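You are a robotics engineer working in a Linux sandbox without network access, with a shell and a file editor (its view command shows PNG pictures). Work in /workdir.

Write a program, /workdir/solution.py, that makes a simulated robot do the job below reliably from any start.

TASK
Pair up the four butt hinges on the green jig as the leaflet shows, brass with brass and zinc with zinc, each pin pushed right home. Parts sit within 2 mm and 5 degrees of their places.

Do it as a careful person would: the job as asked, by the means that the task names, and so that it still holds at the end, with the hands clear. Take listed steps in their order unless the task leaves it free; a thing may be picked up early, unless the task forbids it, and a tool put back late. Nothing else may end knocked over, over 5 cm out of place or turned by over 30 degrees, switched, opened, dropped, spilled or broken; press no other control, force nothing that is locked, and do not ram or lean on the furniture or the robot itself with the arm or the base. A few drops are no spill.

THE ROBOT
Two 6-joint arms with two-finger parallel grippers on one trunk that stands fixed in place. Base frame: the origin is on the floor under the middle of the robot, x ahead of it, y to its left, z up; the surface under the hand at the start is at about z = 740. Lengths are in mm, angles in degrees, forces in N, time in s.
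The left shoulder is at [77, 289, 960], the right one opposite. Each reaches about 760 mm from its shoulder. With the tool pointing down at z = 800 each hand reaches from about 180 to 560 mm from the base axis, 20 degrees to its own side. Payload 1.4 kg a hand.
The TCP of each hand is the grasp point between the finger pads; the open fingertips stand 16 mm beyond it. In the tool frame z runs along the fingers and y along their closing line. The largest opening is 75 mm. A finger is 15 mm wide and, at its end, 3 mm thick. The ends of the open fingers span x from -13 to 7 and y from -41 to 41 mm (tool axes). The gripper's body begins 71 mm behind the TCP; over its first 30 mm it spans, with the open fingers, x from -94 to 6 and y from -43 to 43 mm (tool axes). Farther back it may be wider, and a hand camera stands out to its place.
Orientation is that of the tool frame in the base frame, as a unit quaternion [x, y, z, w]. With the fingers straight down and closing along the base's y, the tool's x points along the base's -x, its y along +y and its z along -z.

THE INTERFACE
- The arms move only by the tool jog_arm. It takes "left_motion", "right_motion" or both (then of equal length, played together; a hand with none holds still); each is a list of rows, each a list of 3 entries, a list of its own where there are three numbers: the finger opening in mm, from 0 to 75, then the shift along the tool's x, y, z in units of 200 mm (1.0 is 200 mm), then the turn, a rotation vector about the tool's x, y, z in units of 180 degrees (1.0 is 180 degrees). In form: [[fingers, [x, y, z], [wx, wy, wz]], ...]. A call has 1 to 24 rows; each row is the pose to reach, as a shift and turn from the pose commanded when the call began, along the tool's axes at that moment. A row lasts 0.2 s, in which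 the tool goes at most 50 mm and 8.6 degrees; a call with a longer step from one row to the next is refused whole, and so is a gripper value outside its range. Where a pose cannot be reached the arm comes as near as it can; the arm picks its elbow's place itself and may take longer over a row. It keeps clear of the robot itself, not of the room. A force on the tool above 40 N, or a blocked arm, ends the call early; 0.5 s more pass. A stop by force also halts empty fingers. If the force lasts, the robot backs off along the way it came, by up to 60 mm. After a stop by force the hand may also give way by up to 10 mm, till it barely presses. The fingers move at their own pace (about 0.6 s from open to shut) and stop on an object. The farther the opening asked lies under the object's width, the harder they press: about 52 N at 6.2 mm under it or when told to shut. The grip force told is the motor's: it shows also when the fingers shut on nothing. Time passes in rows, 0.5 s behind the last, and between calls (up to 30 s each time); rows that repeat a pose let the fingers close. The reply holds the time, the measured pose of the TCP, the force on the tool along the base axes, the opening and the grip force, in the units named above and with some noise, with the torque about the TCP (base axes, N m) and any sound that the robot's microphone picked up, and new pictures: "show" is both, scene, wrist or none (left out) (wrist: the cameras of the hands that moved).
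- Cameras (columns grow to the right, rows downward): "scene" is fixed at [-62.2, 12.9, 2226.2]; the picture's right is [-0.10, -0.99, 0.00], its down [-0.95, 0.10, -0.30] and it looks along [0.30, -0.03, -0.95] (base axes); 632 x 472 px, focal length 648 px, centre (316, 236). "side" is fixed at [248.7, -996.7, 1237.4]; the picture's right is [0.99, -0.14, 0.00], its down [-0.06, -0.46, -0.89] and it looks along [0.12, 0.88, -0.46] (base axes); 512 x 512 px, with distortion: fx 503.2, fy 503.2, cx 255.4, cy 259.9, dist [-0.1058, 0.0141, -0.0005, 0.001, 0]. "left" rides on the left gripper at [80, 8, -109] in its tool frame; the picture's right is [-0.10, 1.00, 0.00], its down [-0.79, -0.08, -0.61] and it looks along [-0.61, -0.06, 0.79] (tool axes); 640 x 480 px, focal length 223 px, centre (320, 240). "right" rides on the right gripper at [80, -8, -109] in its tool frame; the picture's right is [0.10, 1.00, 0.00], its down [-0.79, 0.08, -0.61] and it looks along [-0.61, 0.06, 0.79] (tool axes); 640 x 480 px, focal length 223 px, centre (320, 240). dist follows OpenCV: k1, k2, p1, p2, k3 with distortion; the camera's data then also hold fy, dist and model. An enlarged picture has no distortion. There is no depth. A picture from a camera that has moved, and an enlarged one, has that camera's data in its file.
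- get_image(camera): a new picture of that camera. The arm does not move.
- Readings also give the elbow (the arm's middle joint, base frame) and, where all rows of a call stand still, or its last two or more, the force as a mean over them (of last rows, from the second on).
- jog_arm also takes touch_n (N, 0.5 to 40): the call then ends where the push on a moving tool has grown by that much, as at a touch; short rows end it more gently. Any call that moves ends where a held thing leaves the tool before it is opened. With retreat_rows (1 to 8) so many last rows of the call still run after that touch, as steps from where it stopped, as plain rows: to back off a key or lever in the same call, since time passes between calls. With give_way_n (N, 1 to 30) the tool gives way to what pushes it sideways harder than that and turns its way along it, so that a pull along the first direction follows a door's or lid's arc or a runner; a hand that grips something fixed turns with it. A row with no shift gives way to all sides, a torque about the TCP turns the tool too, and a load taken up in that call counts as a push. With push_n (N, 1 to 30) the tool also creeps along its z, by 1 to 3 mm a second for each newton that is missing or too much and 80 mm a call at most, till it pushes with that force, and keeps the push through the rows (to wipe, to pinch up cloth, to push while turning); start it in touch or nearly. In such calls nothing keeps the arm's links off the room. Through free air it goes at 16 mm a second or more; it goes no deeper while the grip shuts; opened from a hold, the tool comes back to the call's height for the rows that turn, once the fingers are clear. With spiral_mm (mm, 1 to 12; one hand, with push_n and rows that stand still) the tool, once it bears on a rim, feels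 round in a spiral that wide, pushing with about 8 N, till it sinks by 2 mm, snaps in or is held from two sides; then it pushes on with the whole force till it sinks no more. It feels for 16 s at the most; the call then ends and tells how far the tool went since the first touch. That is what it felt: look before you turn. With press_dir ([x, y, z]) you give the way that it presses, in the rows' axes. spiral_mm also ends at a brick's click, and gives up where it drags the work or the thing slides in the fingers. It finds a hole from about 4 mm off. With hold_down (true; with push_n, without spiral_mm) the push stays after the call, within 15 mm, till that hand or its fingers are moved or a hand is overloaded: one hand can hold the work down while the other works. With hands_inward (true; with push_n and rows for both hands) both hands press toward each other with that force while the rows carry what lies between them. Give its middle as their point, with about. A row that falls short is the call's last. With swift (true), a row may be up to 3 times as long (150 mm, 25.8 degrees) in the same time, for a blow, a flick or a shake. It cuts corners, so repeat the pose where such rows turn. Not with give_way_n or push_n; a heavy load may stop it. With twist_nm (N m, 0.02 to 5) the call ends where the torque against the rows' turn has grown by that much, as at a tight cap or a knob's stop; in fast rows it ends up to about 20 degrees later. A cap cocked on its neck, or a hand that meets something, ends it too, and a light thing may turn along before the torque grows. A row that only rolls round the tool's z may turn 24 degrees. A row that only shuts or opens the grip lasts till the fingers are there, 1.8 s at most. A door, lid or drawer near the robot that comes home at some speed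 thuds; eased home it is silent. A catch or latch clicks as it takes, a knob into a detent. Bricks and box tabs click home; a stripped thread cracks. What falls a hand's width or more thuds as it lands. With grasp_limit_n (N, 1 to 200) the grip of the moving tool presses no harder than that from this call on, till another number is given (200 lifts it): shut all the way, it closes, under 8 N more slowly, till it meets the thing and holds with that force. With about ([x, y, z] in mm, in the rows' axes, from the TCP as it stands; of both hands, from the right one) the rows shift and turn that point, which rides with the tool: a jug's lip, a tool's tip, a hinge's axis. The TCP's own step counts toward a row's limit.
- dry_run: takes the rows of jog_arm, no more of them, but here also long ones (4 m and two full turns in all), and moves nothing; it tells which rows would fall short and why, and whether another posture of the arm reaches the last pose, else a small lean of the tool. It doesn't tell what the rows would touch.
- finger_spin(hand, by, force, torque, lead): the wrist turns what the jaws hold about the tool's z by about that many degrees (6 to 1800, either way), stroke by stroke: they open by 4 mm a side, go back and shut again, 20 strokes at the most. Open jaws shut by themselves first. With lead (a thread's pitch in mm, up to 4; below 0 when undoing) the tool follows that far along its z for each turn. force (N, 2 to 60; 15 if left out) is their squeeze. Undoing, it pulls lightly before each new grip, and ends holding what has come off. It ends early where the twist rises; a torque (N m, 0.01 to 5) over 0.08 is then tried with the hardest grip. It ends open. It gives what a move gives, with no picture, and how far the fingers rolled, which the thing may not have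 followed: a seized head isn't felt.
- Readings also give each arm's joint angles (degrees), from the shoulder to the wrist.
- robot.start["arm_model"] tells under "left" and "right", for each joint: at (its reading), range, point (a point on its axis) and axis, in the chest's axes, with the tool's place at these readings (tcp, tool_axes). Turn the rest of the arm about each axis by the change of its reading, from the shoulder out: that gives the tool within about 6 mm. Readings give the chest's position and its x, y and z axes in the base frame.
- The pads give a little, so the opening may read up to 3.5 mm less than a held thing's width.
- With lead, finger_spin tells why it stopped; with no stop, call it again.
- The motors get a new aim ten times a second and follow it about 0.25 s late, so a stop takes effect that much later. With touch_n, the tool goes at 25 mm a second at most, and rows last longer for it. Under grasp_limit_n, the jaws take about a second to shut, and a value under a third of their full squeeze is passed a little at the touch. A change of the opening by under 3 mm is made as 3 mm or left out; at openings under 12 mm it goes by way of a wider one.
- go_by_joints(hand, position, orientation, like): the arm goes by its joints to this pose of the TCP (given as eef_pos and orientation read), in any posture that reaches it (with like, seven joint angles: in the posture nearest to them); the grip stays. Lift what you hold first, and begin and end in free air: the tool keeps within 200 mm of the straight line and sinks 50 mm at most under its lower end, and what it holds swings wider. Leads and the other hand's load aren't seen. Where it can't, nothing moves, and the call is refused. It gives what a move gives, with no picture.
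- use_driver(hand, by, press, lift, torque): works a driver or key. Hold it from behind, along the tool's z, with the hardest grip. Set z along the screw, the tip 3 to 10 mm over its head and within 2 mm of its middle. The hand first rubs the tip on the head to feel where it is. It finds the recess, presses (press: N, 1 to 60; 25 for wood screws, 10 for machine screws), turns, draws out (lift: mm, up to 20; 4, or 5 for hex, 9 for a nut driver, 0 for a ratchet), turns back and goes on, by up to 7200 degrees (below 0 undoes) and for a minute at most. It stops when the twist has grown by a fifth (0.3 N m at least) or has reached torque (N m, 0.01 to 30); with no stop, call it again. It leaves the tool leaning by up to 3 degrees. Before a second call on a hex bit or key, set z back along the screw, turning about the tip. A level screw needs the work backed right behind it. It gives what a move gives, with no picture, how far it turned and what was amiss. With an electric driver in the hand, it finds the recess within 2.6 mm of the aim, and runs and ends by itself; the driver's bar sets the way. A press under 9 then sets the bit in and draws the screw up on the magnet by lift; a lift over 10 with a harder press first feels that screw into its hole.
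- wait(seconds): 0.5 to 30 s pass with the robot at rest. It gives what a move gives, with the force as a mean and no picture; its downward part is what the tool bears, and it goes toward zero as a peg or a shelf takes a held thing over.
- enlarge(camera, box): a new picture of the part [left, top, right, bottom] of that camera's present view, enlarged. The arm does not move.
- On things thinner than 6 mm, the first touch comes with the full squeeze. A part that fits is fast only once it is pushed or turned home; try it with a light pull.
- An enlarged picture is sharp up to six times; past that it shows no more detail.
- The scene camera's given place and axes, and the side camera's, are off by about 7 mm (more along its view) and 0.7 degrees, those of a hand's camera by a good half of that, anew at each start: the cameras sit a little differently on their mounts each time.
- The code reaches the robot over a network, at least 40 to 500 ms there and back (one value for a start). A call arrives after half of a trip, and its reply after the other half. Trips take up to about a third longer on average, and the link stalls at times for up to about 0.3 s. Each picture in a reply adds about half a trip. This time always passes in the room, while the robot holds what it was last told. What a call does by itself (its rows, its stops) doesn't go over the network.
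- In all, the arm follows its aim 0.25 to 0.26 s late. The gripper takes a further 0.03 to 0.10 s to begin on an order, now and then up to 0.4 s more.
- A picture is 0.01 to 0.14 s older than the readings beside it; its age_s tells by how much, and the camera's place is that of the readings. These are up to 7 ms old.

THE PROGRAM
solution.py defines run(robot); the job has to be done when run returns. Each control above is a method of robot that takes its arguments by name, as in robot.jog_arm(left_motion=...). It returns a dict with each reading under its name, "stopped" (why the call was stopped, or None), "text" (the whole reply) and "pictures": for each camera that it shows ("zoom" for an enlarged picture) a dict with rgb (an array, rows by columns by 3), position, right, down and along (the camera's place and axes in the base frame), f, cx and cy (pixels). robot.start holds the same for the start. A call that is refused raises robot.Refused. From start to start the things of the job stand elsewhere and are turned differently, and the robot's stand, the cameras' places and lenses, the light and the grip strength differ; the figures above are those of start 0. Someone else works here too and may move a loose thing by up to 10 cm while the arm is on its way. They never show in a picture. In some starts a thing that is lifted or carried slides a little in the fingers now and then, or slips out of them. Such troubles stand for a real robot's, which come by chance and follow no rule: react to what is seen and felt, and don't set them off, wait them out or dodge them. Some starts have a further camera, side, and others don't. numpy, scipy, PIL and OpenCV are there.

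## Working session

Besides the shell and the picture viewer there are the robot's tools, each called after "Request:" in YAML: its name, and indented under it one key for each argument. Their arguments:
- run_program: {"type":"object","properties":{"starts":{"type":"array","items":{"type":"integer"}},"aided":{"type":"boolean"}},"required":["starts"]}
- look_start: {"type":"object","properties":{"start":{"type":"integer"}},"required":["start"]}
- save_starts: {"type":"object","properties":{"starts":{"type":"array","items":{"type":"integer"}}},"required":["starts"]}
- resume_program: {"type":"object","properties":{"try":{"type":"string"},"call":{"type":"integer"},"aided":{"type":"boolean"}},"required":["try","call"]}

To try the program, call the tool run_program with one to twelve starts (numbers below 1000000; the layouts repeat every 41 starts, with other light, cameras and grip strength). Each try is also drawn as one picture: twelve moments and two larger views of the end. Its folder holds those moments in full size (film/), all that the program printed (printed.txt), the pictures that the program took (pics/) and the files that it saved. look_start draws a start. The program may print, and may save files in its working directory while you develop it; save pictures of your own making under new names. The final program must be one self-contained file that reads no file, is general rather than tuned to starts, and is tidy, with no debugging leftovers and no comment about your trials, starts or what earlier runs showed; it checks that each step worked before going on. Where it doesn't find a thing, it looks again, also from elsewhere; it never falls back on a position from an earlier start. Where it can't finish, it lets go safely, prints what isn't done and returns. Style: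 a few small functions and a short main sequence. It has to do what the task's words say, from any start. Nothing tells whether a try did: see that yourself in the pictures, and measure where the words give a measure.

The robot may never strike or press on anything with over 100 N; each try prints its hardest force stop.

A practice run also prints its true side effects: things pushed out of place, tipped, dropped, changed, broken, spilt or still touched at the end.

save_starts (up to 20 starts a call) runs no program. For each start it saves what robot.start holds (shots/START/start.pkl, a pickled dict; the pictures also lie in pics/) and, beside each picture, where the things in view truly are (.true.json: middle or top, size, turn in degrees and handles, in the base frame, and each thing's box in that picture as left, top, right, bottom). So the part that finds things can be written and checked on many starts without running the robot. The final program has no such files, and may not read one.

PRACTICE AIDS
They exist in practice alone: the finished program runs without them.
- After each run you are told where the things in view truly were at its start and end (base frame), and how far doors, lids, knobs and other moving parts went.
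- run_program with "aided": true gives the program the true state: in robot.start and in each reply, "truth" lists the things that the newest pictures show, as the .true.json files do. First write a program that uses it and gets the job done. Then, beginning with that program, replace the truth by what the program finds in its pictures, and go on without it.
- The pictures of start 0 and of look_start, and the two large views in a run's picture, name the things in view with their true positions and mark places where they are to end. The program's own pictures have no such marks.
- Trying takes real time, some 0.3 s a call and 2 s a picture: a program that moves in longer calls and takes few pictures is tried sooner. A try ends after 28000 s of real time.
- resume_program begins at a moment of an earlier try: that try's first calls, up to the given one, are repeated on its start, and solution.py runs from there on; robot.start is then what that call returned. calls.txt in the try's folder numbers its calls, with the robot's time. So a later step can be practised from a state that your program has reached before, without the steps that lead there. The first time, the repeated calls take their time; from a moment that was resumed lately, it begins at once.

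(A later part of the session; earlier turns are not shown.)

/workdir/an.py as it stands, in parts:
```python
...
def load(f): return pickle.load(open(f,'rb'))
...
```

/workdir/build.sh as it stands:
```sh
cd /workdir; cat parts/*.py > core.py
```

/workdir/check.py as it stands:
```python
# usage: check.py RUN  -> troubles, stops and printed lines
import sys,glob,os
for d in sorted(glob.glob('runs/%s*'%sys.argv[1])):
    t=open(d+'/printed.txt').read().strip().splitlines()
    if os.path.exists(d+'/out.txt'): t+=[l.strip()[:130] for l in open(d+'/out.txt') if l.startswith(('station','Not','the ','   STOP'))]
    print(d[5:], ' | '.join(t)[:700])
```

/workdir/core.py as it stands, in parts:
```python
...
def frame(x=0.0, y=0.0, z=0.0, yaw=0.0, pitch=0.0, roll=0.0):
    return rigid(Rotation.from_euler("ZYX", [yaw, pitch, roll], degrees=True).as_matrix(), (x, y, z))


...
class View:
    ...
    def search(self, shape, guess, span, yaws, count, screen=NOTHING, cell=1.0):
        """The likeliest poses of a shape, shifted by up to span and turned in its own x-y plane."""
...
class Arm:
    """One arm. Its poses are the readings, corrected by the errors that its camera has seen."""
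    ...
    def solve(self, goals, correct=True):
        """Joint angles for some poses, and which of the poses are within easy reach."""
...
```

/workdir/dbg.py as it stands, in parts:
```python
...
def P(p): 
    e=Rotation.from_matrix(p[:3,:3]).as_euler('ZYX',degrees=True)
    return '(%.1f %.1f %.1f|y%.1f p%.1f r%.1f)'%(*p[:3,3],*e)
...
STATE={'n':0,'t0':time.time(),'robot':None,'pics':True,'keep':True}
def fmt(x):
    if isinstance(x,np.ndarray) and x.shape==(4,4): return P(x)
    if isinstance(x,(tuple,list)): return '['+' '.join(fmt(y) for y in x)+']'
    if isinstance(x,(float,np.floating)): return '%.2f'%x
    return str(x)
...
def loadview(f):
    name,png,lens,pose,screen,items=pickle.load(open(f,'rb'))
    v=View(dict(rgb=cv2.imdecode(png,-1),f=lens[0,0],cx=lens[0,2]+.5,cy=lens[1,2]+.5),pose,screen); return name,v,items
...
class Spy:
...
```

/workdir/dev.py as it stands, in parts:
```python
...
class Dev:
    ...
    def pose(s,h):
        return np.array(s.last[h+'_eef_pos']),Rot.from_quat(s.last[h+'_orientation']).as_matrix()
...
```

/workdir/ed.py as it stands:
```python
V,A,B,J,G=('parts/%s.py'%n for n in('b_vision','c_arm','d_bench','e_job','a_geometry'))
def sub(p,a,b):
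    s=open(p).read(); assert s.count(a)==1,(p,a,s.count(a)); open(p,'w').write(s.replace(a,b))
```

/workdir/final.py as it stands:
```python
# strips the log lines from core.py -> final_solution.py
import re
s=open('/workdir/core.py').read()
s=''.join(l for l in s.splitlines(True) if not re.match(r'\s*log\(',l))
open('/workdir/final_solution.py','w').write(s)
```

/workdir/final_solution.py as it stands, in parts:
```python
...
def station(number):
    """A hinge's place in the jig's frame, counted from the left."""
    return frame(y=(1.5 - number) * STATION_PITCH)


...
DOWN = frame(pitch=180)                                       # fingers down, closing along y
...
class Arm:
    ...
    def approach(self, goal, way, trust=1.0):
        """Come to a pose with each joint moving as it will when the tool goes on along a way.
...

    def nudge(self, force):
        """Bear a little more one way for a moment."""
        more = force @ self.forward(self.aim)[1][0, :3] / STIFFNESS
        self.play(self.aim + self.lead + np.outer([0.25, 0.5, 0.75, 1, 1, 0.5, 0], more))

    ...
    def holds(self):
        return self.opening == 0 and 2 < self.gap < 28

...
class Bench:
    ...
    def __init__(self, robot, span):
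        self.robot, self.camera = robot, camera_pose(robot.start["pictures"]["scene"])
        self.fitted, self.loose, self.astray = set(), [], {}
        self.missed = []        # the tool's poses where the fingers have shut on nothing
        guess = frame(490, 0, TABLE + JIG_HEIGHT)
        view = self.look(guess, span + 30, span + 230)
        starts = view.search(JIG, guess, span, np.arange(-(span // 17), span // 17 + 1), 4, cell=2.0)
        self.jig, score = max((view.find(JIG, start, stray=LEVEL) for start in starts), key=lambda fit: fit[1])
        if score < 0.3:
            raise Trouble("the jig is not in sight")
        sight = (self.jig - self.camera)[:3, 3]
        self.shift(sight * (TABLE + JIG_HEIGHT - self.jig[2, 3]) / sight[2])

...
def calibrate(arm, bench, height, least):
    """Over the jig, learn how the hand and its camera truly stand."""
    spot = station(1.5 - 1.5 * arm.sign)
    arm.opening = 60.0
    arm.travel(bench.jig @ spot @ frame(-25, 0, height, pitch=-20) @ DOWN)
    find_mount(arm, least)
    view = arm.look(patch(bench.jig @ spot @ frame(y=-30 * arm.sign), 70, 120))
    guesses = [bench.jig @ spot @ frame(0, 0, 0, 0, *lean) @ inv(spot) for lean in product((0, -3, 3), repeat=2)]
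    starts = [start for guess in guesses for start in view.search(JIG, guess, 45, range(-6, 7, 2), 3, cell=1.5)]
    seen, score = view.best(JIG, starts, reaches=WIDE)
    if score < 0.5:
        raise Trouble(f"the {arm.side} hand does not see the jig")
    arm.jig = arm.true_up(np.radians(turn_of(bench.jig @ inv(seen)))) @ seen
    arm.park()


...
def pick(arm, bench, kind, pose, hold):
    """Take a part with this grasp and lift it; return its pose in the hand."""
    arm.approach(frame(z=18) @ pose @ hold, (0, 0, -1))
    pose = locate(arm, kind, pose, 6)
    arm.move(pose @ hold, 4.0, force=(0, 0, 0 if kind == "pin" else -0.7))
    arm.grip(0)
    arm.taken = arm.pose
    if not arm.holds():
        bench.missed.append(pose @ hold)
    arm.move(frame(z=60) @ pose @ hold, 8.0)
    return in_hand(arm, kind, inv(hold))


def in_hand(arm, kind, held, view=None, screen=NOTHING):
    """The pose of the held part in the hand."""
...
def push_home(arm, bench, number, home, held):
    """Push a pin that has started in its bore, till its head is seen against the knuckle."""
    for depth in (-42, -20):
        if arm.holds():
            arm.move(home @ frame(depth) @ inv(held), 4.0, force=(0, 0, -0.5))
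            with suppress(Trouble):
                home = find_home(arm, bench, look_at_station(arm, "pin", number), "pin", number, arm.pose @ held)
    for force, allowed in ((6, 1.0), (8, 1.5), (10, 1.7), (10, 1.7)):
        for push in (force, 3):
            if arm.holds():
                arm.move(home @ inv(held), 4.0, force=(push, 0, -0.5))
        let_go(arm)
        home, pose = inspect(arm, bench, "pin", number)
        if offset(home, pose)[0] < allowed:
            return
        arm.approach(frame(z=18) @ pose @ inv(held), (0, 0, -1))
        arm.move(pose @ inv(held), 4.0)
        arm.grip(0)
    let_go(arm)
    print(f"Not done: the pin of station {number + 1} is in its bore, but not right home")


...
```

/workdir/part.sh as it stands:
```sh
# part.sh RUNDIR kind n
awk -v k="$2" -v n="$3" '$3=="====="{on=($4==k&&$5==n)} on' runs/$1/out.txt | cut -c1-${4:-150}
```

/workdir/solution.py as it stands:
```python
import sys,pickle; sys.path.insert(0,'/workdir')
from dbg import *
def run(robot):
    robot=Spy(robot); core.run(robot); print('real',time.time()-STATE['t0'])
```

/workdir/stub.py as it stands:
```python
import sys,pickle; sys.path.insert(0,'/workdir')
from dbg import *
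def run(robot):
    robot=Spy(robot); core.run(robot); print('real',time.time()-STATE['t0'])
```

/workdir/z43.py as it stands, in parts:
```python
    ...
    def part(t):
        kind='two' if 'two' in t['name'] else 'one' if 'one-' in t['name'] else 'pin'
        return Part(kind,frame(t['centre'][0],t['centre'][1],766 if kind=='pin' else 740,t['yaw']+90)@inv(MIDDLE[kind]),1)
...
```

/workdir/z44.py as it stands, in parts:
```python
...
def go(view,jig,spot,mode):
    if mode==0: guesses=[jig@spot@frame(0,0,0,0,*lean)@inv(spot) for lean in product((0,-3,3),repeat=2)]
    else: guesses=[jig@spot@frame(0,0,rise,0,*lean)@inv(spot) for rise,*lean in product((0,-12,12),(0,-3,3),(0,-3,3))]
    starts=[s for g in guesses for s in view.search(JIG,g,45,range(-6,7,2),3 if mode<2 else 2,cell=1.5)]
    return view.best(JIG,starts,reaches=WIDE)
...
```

View /workdir/m.png

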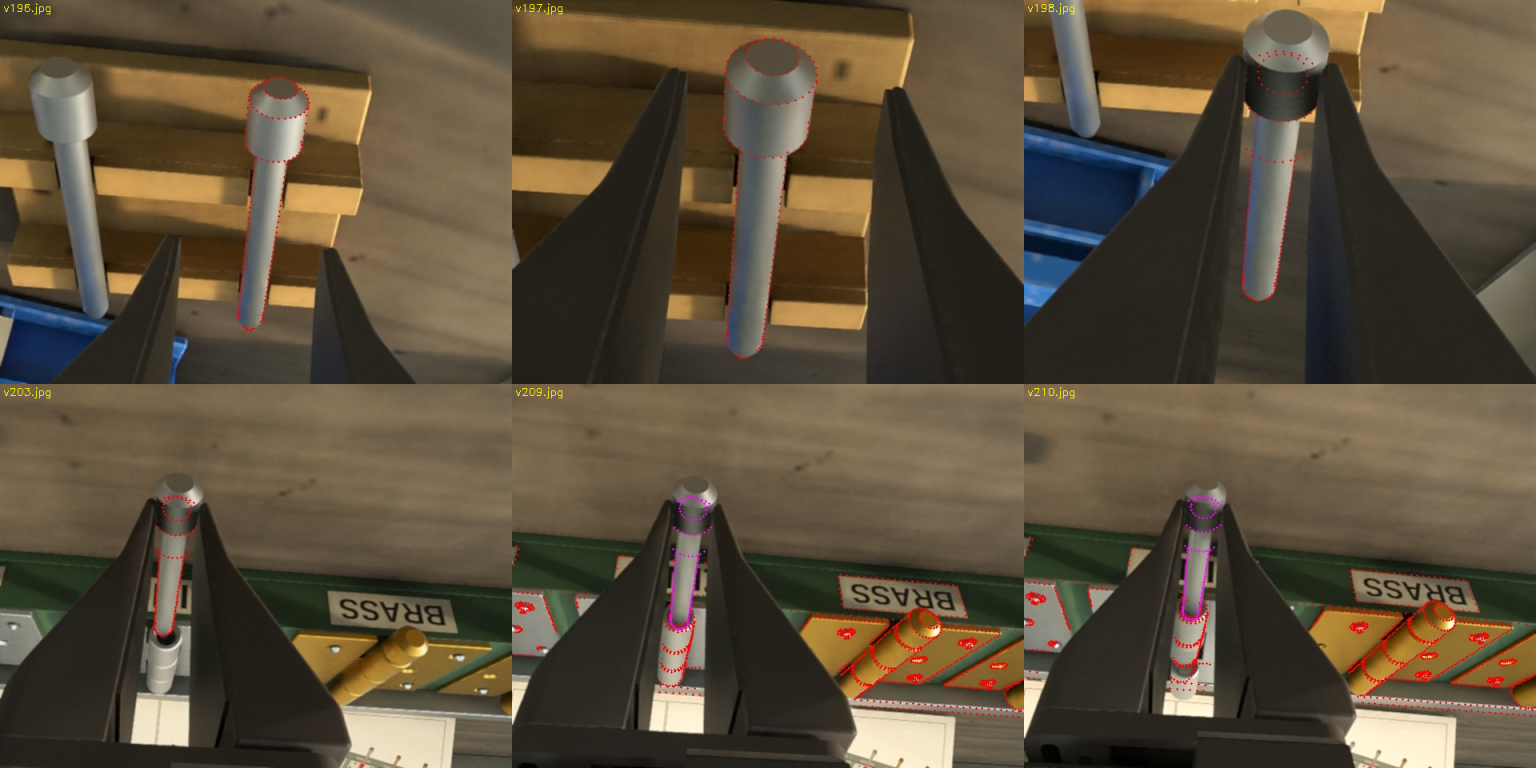

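```bash
cd /workdir && cat > z45.py <<'E'
import glob,re
from dbg import *
def parse(t):
    m=re.search(r'\((\S+) (\S+) (\S+)\|y(\S+) p(\S+) r([^)]+)\)',t); return frame(*map(float,m.groups()))
class R: pass
rows=[]
for f in sorted(glob.glob('runs/0[23][0-9]_*/out.txt')):
    if f[5:8]<'029': continue
    d=f[:-7]; sts=sorted(glob.glob(d+'state*.pkl'))
    if not sts: continue
    A,jig,cam,start,*_=pickle.load(open(sts[0],'rb')); r=R(); r.start=start; arms=[Arm(r,s) for s in('left','right')]
    for a,st in zip(arms,A): a.mount,a.twist=st[:2]
    loc=[]
    for l in open(f):
        w=l.split()
        if len(w)<4: continue
        if w[2]=='=====': kind,n=w[3],int(w[4]); arm=arms[n//2]
        if w[2]=='plan': hold=parse(l)
        if w[2]=='locate': loc.append((int(w[3][1:]),parse(l)))
        if w[2]=='down':
            vp=pickle.load(open(d+'v%03d.pkl'%loc[-1][0],'rb'))[3]; tool=vp@inv(arm.mount)
            goal=frame(z=18)@loc[-2][1]@hold; end=loc[-1][1]@hold; got=end@parse(l)
            j=np.degrees(arm.solve(np.array([goal,tool,end,got]))[0])
            rows.append((kind,f[5:-8],n,(tool-goal)[:3,3],(got-end)[:3,3],j[2]-j[1],j[3]-j[2]))
for k in('pin','two'):
    rr=[r for r in rows if r[0]==k]; a=np.array([r[3] for r in rr]); b=np.array([r[4] for r in rr])
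    print(k,len(rr),'hover miss',a.mean(0),a.std(0),'down miss',b.mean(0),b.std(0))
rr=sorted([r for r in rows if r[0]=='pin'],key=lambda r:-norm(r[4]))
for r in rr[:16]+rr[-5:]: print(r[1][4:],r[2],'hov',r[3],'down',r[4],'dj',r[5],'jerr',r[6])
E
python3 z45.py
```

```text
pin 126 hover miss [-1.  -0.4 -0.6] [1.8 1.6 1.8] down miss [-0.7  0.   0.2] [1.8 1.  2. ]
two 161 hover miss [ 1.4  0.2 -0.3] [3.8 2.4 2.5] down miss [-1.1  0.   0.7] [1.2 1.1 0.5]
start20 2 hov [-4.9  0.6 -4.2] down [6.1 1.2 6.6] dj [-0.   2.  -0.6 -1.9  0.2  0. ] jerr [ 0.1 -0.3 -0.8 -0.2  0.1 -0. ]
start125 1 hov [-2.3 -2.2 -0.7] down [-3.8 -1.4 -5.9] dj [-0.1  2.4 -0.4 -2.1  0.3 -0.3] jerr [ 0.1  0.5  0.   0.6 -0.1  0.3]
start84 1 hov [-1.9 -1.  -1.4] down [-4.3 -1.  -4.4] dj [ 0.1  1.9 -0.  -2.5  0.4 -0.1] jerr [ 0.1  0.3 -0.   0.9 -0.   0.4]
start91 1 hov [-1.2  3.  -0.1] down [-4.8  0.4 -3.5] dj [ 0.4  2.3 -0.3 -1.6  0.1 -0.4] jerr [-0.1  0.   0.7  0.2 -0.1  0.4]
start60 0 hov [ 2.3 -1.1  0.9] down [-4.6 -1.  -3.4] dj [-0.2  2.2  0.4 -1.4 -0.1  0.4] jerr [0.1 0.4 0.2 0.6 0.  0. ]
start41 3 hov [-3.8 -1.4 -1.1] down [-4.7  0.6 -3.1] dj [ 0.2  2.2 -0.2 -2.1 -0.1 -0.3] jerr [-0.1  0.6 -0.4  1.2 -0.1  0.3]
start56 3 hov [-3.3 -4.4  0.6] down [-4.7  0.2 -2.9] dj [ 0.5  2.6 -0.2 -2.2 -0.3 -0.4] jerr [0.  0.2 0.2 0.7 0.4 0.4]
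start16 3 hov [-3.1 -2.5 -0.8] down [ 4.7 -0.5  2.8] dj [ 0.6  2.5 -0.7 -1.5  0.2 -0.2] jerr [ 0.1  0.1 -0.8 -0.2  0.1  0.2]
start83 3 hov [-3.3 -1.  -0. ] down [-4.4  0.5 -2.8] dj [ 0.1  2.7 -0.3 -2.4 -0.1 -0.2] jerr [ 0.   0.   0.7  0.  -0.   0.2]
start95 1 hov [-5.8  2.2 -5.3] down [2.6 0.7 4.5] dj [ 0.1  2.1 -0.5 -2.2 -0.4 -0.6] jerr [ 0.  -0.  -1.1  1.1  0.2 -0.6]
start125 3 hov [-3.3 -2.3 -1.9] down [ 2.6 -0.6  4.3] dj [ 0.2  1.9  0.4 -2.7 -0.2 -0.2] jerr [-0.  -0.2 -0.6  0.3  0.2  0.3]
start96 1 hov [-2.3  1.9  0.4] down [-3.3  0.1 -3.7] dj [ 0.1  2.6 -0.1 -2.3 -0.2 -0.3] jerr [ 0.   0.6 -0.2  0.7  0.1  0.4]
start56 1 hov [-2.8  2.1 -0.7] down [-4.2 -0.4 -2.6] dj [ 0.2  2.4 -0.1 -2.2 -0.3 -0.5] jerr [0.2 0.2 0.3 0.3 0.3 0.4]
start126 3 hov [-2.3  0.9  0.2] down [-3.2  3.  -1.7] dj [-0.3  2.7 -0.4 -2.1 -0.7 -0.5] jerr [ 0.1  0.2  0.1  0.6 -0.2  0.4]
start141 0 hov [ 0.9 -1.  -0.1] down [ 2.  -1.2  4. ] dj [-0.   1.5  1.2 -2.4  0.3 -0. ] jerr [ 0.  -0.2 -0.4  0.2 -0.2  0. ]
start61 0 hov [ 1.5 -0.9 -0.9] down [-3.  -0.4 -3.4] dj [ 0.2  1.4  1.7 -2.8  0.3  0.1] jerr [0.  0.3 0.2 0.2 0.2 0. ]
start99 2 hov [-0.6  0.2 -0.8] down [0.2 0.4 0.4] dj [-0.   2.2  0.7 -2.8  0.   0.2] jerr [ 0.1 -0.2  0.2 -0.2 -0.  -0.1]
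start129 0 hov [-1.2  0.3 -1.4] down [-0.  -0.4  0.4] dj [ 0.1  1.6  1.4 -3.6  0.3  0.1] jerr [ 0.1  0.  -0.2  0.2  0.1  0.2]
start91 2 hov [1.2 0.1 1. ] down [-0.5 -0.2 -0.1] dj [ 0.1  1.3  1.9 -3.   0.3 -0.1] jerr [ 0.   0.3 -0.7  0.8  0.3  0.3]
start58 2 hov [ 0.5  0.2 -0.5] down [ 0.5  0.1 -0.1] dj [ 0.1  2.1  1.  -2.8  0.3  0.2] jerr [ 0.1  0.2 -0.3  0.2  0.3  0.3]
start136 1 hov [-2.2  2.   0. ] down [-0.4 -0.  -0.2] dj [ 0.2  2.4  0.1 -2.3 -0.2 -0.4] jerr [-0.  -0.1  0.3 -0.3 -0.   0.3]
```

```bash
cd /workdir && cat > z46.py <<'E'
from z44 import *
st=pickle.load(open(sorted(glob.glob('runs/033_start24/state*.pkl'))[0],'rb')); print(P(st[1]))
for n in (4,8,12):
    name,v,items=loadview('runs/033_start24/v%03d.pkl'%n)
    for jig in (st[1],frame(489,0,770),frame(495,8,770)):
        print(n,[fmt(go(v,jig,station(3),m)[1]) for m in (0,1,2)])
E
OMP_NUM_THREADS=1 python3 z46.py; python3 - <<'E'
from ed import *
sub(B,'''    guesses = [bench.jig @ spot @ frame(0, 0, 0, 0, *lean) @ inv(spot) for lean in product((0, -3, 3), repeat=2)]
''','''    guesses = [bench.jig @ spot @ frame(0, 0, rise, 0, *lean) @ inv(spot)
               for rise, *lean in product((0, -12, 12), (0, -3, 3), (0, -3, 3))]
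''')
sub(A,'''    def nudge(self, force):''','''    def hover(self, goal):
        """Come to a stand just over a pose, so that no joint has to turn back on the way down."""
        for _ in range(3):
            self.approach(frame(z=18) @ goal, (0, 0, -1))
            if norm((self.pose - frame(z=18) @ goal)[:3, 3]) < 2.5:
                break

    def nudge(self, force):''')
sub(J,'''    arm.approach(frame(z=18) @ pose @ hold, (0, 0, -1))
''','''    arm.hover(pose @ hold)
''')
sub(J,'''        arm.approach(frame(z=18) @ pose @ inv(held), (0, 0, -1))
''','''        arm.hover(pose @ inv(held))
''')
sub(J,'''    return in_hand(arm, kind, inv(hold))
''','''    miss = (inv(arm.taken) @ pose @ hold)[:3, 3] * (1, 0, 1)        # sideways, the fingers centre the part
    return in_hand(arm, kind, frame(*miss) @ inv(hold))
''')
E
sh build.sh; python3 final.py; python3 lint.py final_solution.py; grep -n "def pick" -A18 final_solution.py
```

```text
(488.1 -1.4 762.9|y0.4 p0.0 r-0.0)
4 ['0.70', '0.70', '0.70']
4 ['0.42', '0.70', '0.70']
4 ['0.41', '0.70', '0.70']
8 ['0.72', '0.72', '0.72']
8 ['0.42', '0.72', '0.72']
8 ['0.41', '0.72', '0.72']
12 ['0.72', '0.72', '0.72']
12 ['0.72', '0.72', '0.72']
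12 ['0.71', '0.72', '0.72']
undefined set()
837:def pick(arm, bench, kind, pose, hold):
838-    """Take a part with this grasp and lift it; return its pose in the hand."""
839-    arm.hover(pose @ hold)
840-    pose = locate(arm, kind, pose, 6)
841-    arm.move(pose @ hold, 4.0, force=(0, 0, 0 if kind == "pin" else -0.7))
842-    arm.grip(0)
843-    arm.taken = arm.pose
844-    if not arm.holds():
845-        bench.missed.append(pose @ hold)
846-    arm.move(frame(z=60) @ pose @ hold, 8.0)
847-    miss = (inv(arm.taken) @ pose @ hold)[:3, 3] * (1, 0, 1)        # sideways, the fingers centre the part
848-    return in_hand(arm, kind, frame(*miss) @ inv(hold))
849-
850-
851-def in_hand(arm, kind, held, view=None, screen=NOTHING):
852-    """The pose of the held part in the hand."""
853-    if not arm.holds():
854-        raise Trouble("it is not in the fingers")
855-    guess = arm.pose @ held
```

```bash
cd /workdir && python3 - <<'E'
from ed import *
sub(J,'''    if not arm.holds():
        bench.missed.append(pose @ hold)
''','''    bench.missed = [] if arm.holds() else bench.missed + [pose @ hold]
''')
sub(B,'''# the tool's poses where the fingers have shut on nothing''','''# the tool's poses where the fingers have lately shut on nothing''')
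E
sh build.sh; python3 final.py; python3 lint.py final_solution.py
cat > stress.py <<'E'
import sys,pickle; sys.path.insert(0,'/workdir')
from dbg import *
def run(robot):
    robot=Spy(robot)
    fetch,pick=core.fetch,core.pick
    def fetch2(arm,bench,part,home):
        if part.kind!='pin':
            bench.missed=[part.pose@frame(x,0,20)@DOWN for x in ((25,-25) if part.kind=='two' else (0,))]*3
        return fetch(arm,bench,part,home)
    def pick2(arm,bench,kind,pose,hold):
        return pick(arm,bench,kind,pose,frame(5)@hold if kind=='pin' else hold)
    core.fetch,core.pick=fetch2,pick2
    core.run(robot); print('real',time.time()-STATE['t0'])
E
cp stress.py solution.py
```

```text
undefined set()
```

Request:
run_program:
  starts: [16,44,66,70]
  aided: false

```text
start 16: the program ran to its end; ended at 1182 s after 561 calls; force stops 0; side effects: none; picture: runs/034_start16/film.png
truly, at the start (base frame, mm): brass two-knuckle leaf middle [520.0, 274.0, 747.0], turned -148.0 degrees; brass one-knuckle leaf middle [314.0, 54.0, 747.0], turned -53.0 degrees; brass hinge pin middle [596.0, 168.0, 766.0], turned -64.0 degrees; brass two-knuckle leaf middle [332.0, 420.0, 747.0], turned -121.0 degrees; brass one-knuckle leaf middle [342.0, 242.0, 747.0], turned -95.0 degrees; brass hinge pin middle [618.0, 123.0, 766.0], turned -64.0 degrees; zinc two-knuckle leaf middle [477.0, -332.0, 747.0], turned 59.0 degrees; zinc one-knuckle leaf middle [328.0, -254.0, 747.0], turned -105.0 degrees; zinc hinge pin middle [618.0, -356.0, 766.0], turned -85.0 degrees; zinc two-knuckle leaf middle [485.0, -473.0, 747.0], turned -112.0 degrees; zinc one-knuckle leaf middle [316.0, -365.0, 747.0], turned -125.0 degrees; zinc hinge pin middle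 [622.0, -405.0, 766.0], turned -85.0 degrees; zinc pin rest middle [625.0, -380.0, 753.0], turned -85.0 degrees
truly, at the end (base frame, mm): brass two-knuckle leaf middle [485.0, 128.0, 777.0], turned -89.0 degrees; brass one-knuckle leaf middle [485.0, 90.0, 777.0], turned -90.0 degrees; brass hinge pin middle [477.0, 3.0, 777.0], turned -89.0 degrees; brass two-knuckle leaf middle [485.0, 22.0, 777.0], turned -89.0 degrees; brass one-knuckle leaf middle [485.0, -16.0, 777.0], turned -90.0 degrees; brass hinge pin middle [477.0, 109.0, 777.0], turned -90.0 degrees; zinc two-knuckle leaf middle [485.0, -84.0, 777.0], turned -90.0 degrees; zinc one-knuckle leaf middle [485.0, -122.0, 777.0], turned -90.0 degrees; zinc hinge pin middle [477.0, -103.0, 777.0], turned -90.0 degrees; zinc two-knuckle leaf middle [485.0, -190.0, 777.0], turned -90.0 degrees; zinc one-knuckle leaf middle [485.0, -228.0, 777.0], turned -90.0 degrees; zinc hinge pin middle [477.0, -209.0, 777.0], turned -90.0 degrees

start 44: the program ran to its end; ended at 1004 s after 509 calls; force stops 0; side effects: none; picture: runs/034_start44/film.png
truly, at the start (base frame, mm): brass two-knuckle leaf middle [384.0, 165.0, 747.0], turned 134.0 degrees; brass one-knuckle leaf middle [269.0, 65.0, 747.0], turned 105.0 degrees; brass hinge pin middle [548.0, 252.0, 766.0], turned -59.0 degrees; brass two-knuckle leaf middle [411.0, 273.0, 747.0], turned -22.0 degrees; brass one-knuckle leaf middle [264.0, 271.0, 747.0], turned 39.0 degrees; brass hinge pin middle [574.0, 209.0, 766.0], turned -59.0 degrees; zinc two-knuckle leaf middle [386.0, -365.0, 747.0], turned 174.0 degrees; zinc one-knuckle leaf middle [306.0, -228.0, 747.0], turned -4.0 degrees; zinc hinge pin middle [541.0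, -369.0, 766.0], turned -89.0 degrees; zinc two-knuckle leaf middle [457.0, -509.0, 747.0], turned -120.0 degrees; zinc one-knuckle leaf middle [278.0, -385.0, 747.0], turned -54.0 degrees; zinc hinge pin middle [542.0, -419.0, 766.0], turned -89.0 degrees; zinc pin rest middle [547.0, -394.0, 753.0], turned -89.0 degrees; butt hinge leaflet middle [641.0, -104.0, 873.0], turned -80.0 degrees; brass pin rest middle [566.0, 233.0, 753.0], turned -59.0 degrees
truly, at the end (base frame, mm): brass two-knuckle leaf middle [435.0, 78.0, 777.0], turned -89.0 degrees; brass one-knuckle leaf middle [435.0, 40.0, 777.0], turned -90.0 degrees; brass hinge pin middle [427.0, -47.0, 777.0], turned -90.0 degrees; brass two-knuckle leaf middle [435.0, -28.0, 777.0], turned -90.0 degrees; brass one-knuckle leaf middle [435.0, -66.0, 777.0], turned -90.0 degrees; brass hinge pin middle [427.0, 59.0, 777.0], turned -90.0 degrees; zinc two-knuckle leaf middle [435.0, -134.0, 777.0], turned -89.0 degrees; zinc one-knuckle leaf middle [435.0, -173.0, 777.0], turned -90.0 degrees; zinc hinge pin middle [427.0, -153.0, 777.0], turned -89.0 degrees; zinc two-knuckle leaf middle [435.0, -240.0, 777.0], turned -89.0 degrees; zinc one-knuckle leaf middle [435.0, -279.0, 777.0], turned -90.0 degrees; zinc hinge pin middle [427.0, -259.0, 777.0], turned -90.0 degrees

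start 66: the program ran to its end; ended at 1078 s after 532 calls; force stops 0; side effects: none; picture: runs/034_start66/film.png
truly, at the start (base frame, mm): brass two-knuckle leaf middle [352.0, 274.0, 747.0], turned -52.0 degrees; brass one-knuckle leaf middle [305.0, 165.0, 747.0], turned -156.0 degrees; brass hinge pin middle [527.0, 371.0, 766.0], turned -86.0 degrees; brass two-knuckle leaf middle [354.0, 462.0, 747.0], turned -134.0 degrees; brass one-knuckle leaf middle [259.0, 283.0, 747.0], turned -172.0 degrees; brass hinge pin middle [531.0, 321.0, 766.0], turned -86.0 degrees; zinc two-knuckle leaf middle [409.0, -246.0, 747.0], turned 173.0 degrees; zinc one-knuckle leaf middle [309.0, -234.0, 747.0], turned -121.0 degrees; zinc hinge pin middle [514.0, -225.0, 766.0], turned -94.0 degrees; zinc two-knuckle leaf middle [447.0, -371.0, 747.0], turned -77.0 degrees; zinc one-knuckle leaf middle [299.0, -439.0, 747.0], turned -164.0 degrees; zinc hinge pin middle [510.0, -275.0, 766.0], turned -94.0 degrees; zinc pin rest middle [517.0, -250.0, 753.0], turned -94.0 degrees; brass pin rest middle [534.0, 346.0, 753.0], turned -86.0 degrees
truly, at the end (base frame, mm): brass two-knuckle leaf middle [435.0, 229.0, 777.0], turned -89.0 degrees; brass one-knuckle leaf middle [435.0, 190.0, 777.0], turned -90.0 degrees; brass hinge pin middle [427.0, 103.0, 777.0], turned -89.0 degrees; brass two-knuckle leaf middle [435.0, 123.0, 777.0], turned -89.0 degrees; brass one-knuckle leaf middle [435.0, 84.0, 777.0], turned -90.0 degrees; brass hinge pin middle [427.0, 209.0, 777.0], turned -90.0 degrees; zinc two-knuckle leaf middle [435.0, 17.0, 777.0], turned -90.0 degrees; zinc one-knuckle leaf middle [435.0, -22.0, 777.0], turned -90.0 degrees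; zinc hinge pin middle [427.0, -3.0, 777.0], turned -90.0 degrees; zinc two-knuckle leaf middle [435.0, -89.0, 777.0], turned -89.0 degrees; zinc one-knuckle leaf middle [435.0, -128.0, 777.0], turned -90.0 degrees; zinc hinge pin middle [427.0, -109.0, 777.0], turned -90.0 degrees

start 70: the program ran to its end; ended at 1094 s after 511 calls; force stops 0; side effects: none; picture: runs/034_start70/film.png
truly, at the start (base frame, mm): brass two-knuckle leaf middle [400.0, 184.0, 747.0], turned -90.0 degrees; brass one-knuckle leaf middle [284.0, 68.0, 747.0], turned -32.0 degrees; brass hinge pin middle [499.0, 250.0, 766.0], turned -72.0 degrees; brass two-knuckle leaf middle [375.0, 390.0, 747.0], turned -34.0 degrees; brass one-knuckle leaf middle [289.0, 254.0, 747.0], turned 26.0 degrees; brass hinge pin middle [515.0, 203.0, 766.0], turned -72.0 degrees; zinc two-knuckle leaf middle [443.0, -393.0, 747.0], turned -112.0 degrees; zinc one-knuckle leaf middle [267.0, -366.0, 747.0], turned -76.0 degrees; zinc hinge pin middle [641.0, -333.0, 766.0], turned -93.0 degrees; zinc two-knuckle leaf middle [530.0, -555.0, 747.0], turned -3.0 degrees; zinc one-knuckle leaf middle [279.0, -463.0, 747.0], turned 21.0 degrees; zinc hinge pin middle [638.0, -383.0, 766.0], turned -93.0 degrees; brass pin rest middle [512.0, 228.0, 753.0], turned -72.0 degrees
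truly, at the end (base frame, mm): brass two-knuckle leaf middle [435.0, 78.0, 777.0], turned -89.0 degrees; brass one-knuckle leaf middle [435.0, 39.0, 777.0], turned -90.0 degrees; brass hinge pin middle [427.0, -47.0, 777.0], turned -90.0 degrees; brass two-knuckle leaf middle [435.0, -28.0, 777.0], turned -89.0 degrees; brass one-knuckle leaf middle [435.0, -66.0, 777.0], turned -90.0 degrees; brass hinge pin middle [427.0, 59.0, 777.0], turned -90.0 degrees; zinc two-knuckle leaf middle [435.0, -134.0, 777.0], turned -90.0 degrees; zinc one-knuckle leaf middle [435.0, -172.0, 777.0], turned -90.0 degrees; zinc hinge pin middle [427.0, -153.0, 777.0], turned -90.0 degrees; zinc two-knuckle leaf middle [435.0, -240.0, 777.0], turned -89.0 degrees; zinc one-knuckle leaf middle [435.0, -278.0, 777.0], turned -90.0 degrees; zinc hinge pin middle [427.0, -259.0, 777.0], turned -90.0 degrees
```

```bash
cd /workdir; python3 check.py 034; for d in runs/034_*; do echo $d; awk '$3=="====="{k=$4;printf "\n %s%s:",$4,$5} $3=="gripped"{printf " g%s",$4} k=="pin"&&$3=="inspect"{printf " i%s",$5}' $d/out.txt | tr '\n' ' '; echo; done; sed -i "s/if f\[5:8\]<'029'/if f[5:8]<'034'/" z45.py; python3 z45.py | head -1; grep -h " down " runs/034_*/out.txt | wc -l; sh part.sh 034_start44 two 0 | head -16
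```

```text
034_start16 station 3, zinc one-knuckle leaf: it is not where it was
034_start44 
034_start66 
034_start70 
runs/034_start16
  two0: g24.40 g13.40  two1: g24.40 g13.20  two2: g24.60 g13.40  two3: g24.60 g13.20  one0: g24.60 g13.20  one1: g24.60 g13.20  one2:  one2: g24.60 g13.20  one3: g24.60 g13.20  pin0: g12.50 i(-4.1 i(-0.6  pin1: g12.30 i(-2.9 i(-0.2  pin2: g12.50 i(-3.2 i(-0.8  pin3: g12.50 i(-5.8 i(-0.9
runs/034_start44
  two0: g24.60 g13.40  two1: g24.60 g13.40  two2: g24.50 g13.40  two3: g24.70 g13.40  one0: g24.70 g13.40  one1: g24.70 g13.40  one2: g24.70 g13.30  one3: g24.80 g13.40  pin0: g12.60 i(-4.3 i(-0.4  pin1: g12.80 i(-3.4 i(-0.3  pin2: g12.70 i(-3.0 i(-0.4  pin3: g12.70 i(-3.6 i(-0.5
runs/034_start66
  two0: g24.60 g13.50  two1: g24.60 g13.50  two2: g24.60 g13.50  two3: g24.60 g13.50  one0: g24.90 g13.20  one1: g24.90 g13.20  one2: g24.60 g13.20  one3: g24.60 g13.20  pin0: g12.90 i(-3.5 i(-0.3  pin1: g12.90 i(-5.3 i(-0.3  pin2: g12.60 i(-2.0 i(-0.4  pin3: g12.60 i(-3.2 i(-0.5
runs/034_start70
  two0: g24.70 g13.30  two1: g24.70 g13.30  two2: g24.70 g13.30  two3: g24.70 g13.30  one0: g24.80 g13.30  one1: g24.80 g13.30  one2: g24.70 g13.30  one3: g24.70 g13.30  pin0: g12.80 i(-3.7 i(-0.2  pin1: g12.80 i(-3.9 i(-0.3  pin2: g12.60 g12.60 i(-3.1 i(-0.5  pin3: g12.20 i(-0.9
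pin 17 hover miss [ 4.8  0.9 -0.4] [1.1 1.2 1.7] down miss [-0.2 -0.1  0.3] [1.3 0.7 1.8]
81
  65 c18 =====  two 0
  65 c19 survey #5 [one (247.8 260.9 740.0|y129.6 p-0.0 r-0.0) 0.78] [one (273.5 47.2 740.0|y-164.8 p0.0 r0.0) 0.77] [two (429.3 268.1 740.0|y67.9 p0.
  65 c19 parts #6 [(429.3 268.1 740.0|y67.9 p0.0 r0.0) 0.72 brass] [(370.8 180.7 740.0|y-135.8 p0.0 r0.0) 0.68 brass]
  65 c19 plan  [13.25 (-25.0 -9.8 18.9|y-90.0 p40.0 r-180.0) (373.6 165.5 740.0|y-40.0 p0.0 r0.0)]
  80 c22 locate #7 (370.9 177.3 738.5|y-135.7 p-0.7 r0.0) 0.75 1
  82 c24 locate #8 (370.3 176.7 738.3|y-135.6 p-0.5 r-0.1) 0.64 20
  91 c25 down  (4.4 -2.3 -1.0|y-0.5 p1.2 r0.4)
  92 c26 gripped  24.60 (3.3 -1.1 -0.8|y-0.2 p0.9 r0.4)
  95 c28 held #9 (0.5 1.2 -0.0|y0.6 p0.2 r1.6) 0.68
 103 c32 held #10 (0.1 0.3 -0.1|y-0.4 p-0.2 r0.2) 0.65
 109 c35 plan  [0.00 (20.6 0.0 19.8|y180.0 p15.0 r180.0) None]
 116 c39 locate #11 (367.5 166.3 738.7|y-39.6 p-0.1 r-0.7) 0.77 1
 119 c41 locate #12 (367.0 164.9 738.7|y-39.9 p0.0 r-0.4) 0.83 1
 121 c42 down  (1.5 -1.0 -1.6|y-0.0 p0.4 r0.1)
 122 c43 gripped  13.40 (0.7 0.1 -1.2|y0.1 p0.2 r-0.5)
 125 c45 held #13 (0.7 -0.2 -0.1|y0.3 p-0.2 r-0.4) 0.81
```

```bash
cd /workdir && cp final_solution.py keep/solution_034.py && cp stub.py solution.py && df -h /workdir | tail -1; python3 -c "print([(s,s%41) for s in range(1004,1016)])"
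```

```text
/dev/vda        252G   13G   69G  16% /
[(1004, 20), (1005, 21), (1006, 22), (1007, 23), (1008, 24), (1009, 25), (1010, 26), (1011, 27), (1012, 28), (1013, 29), (1014, 30), (1015, 31)]
```

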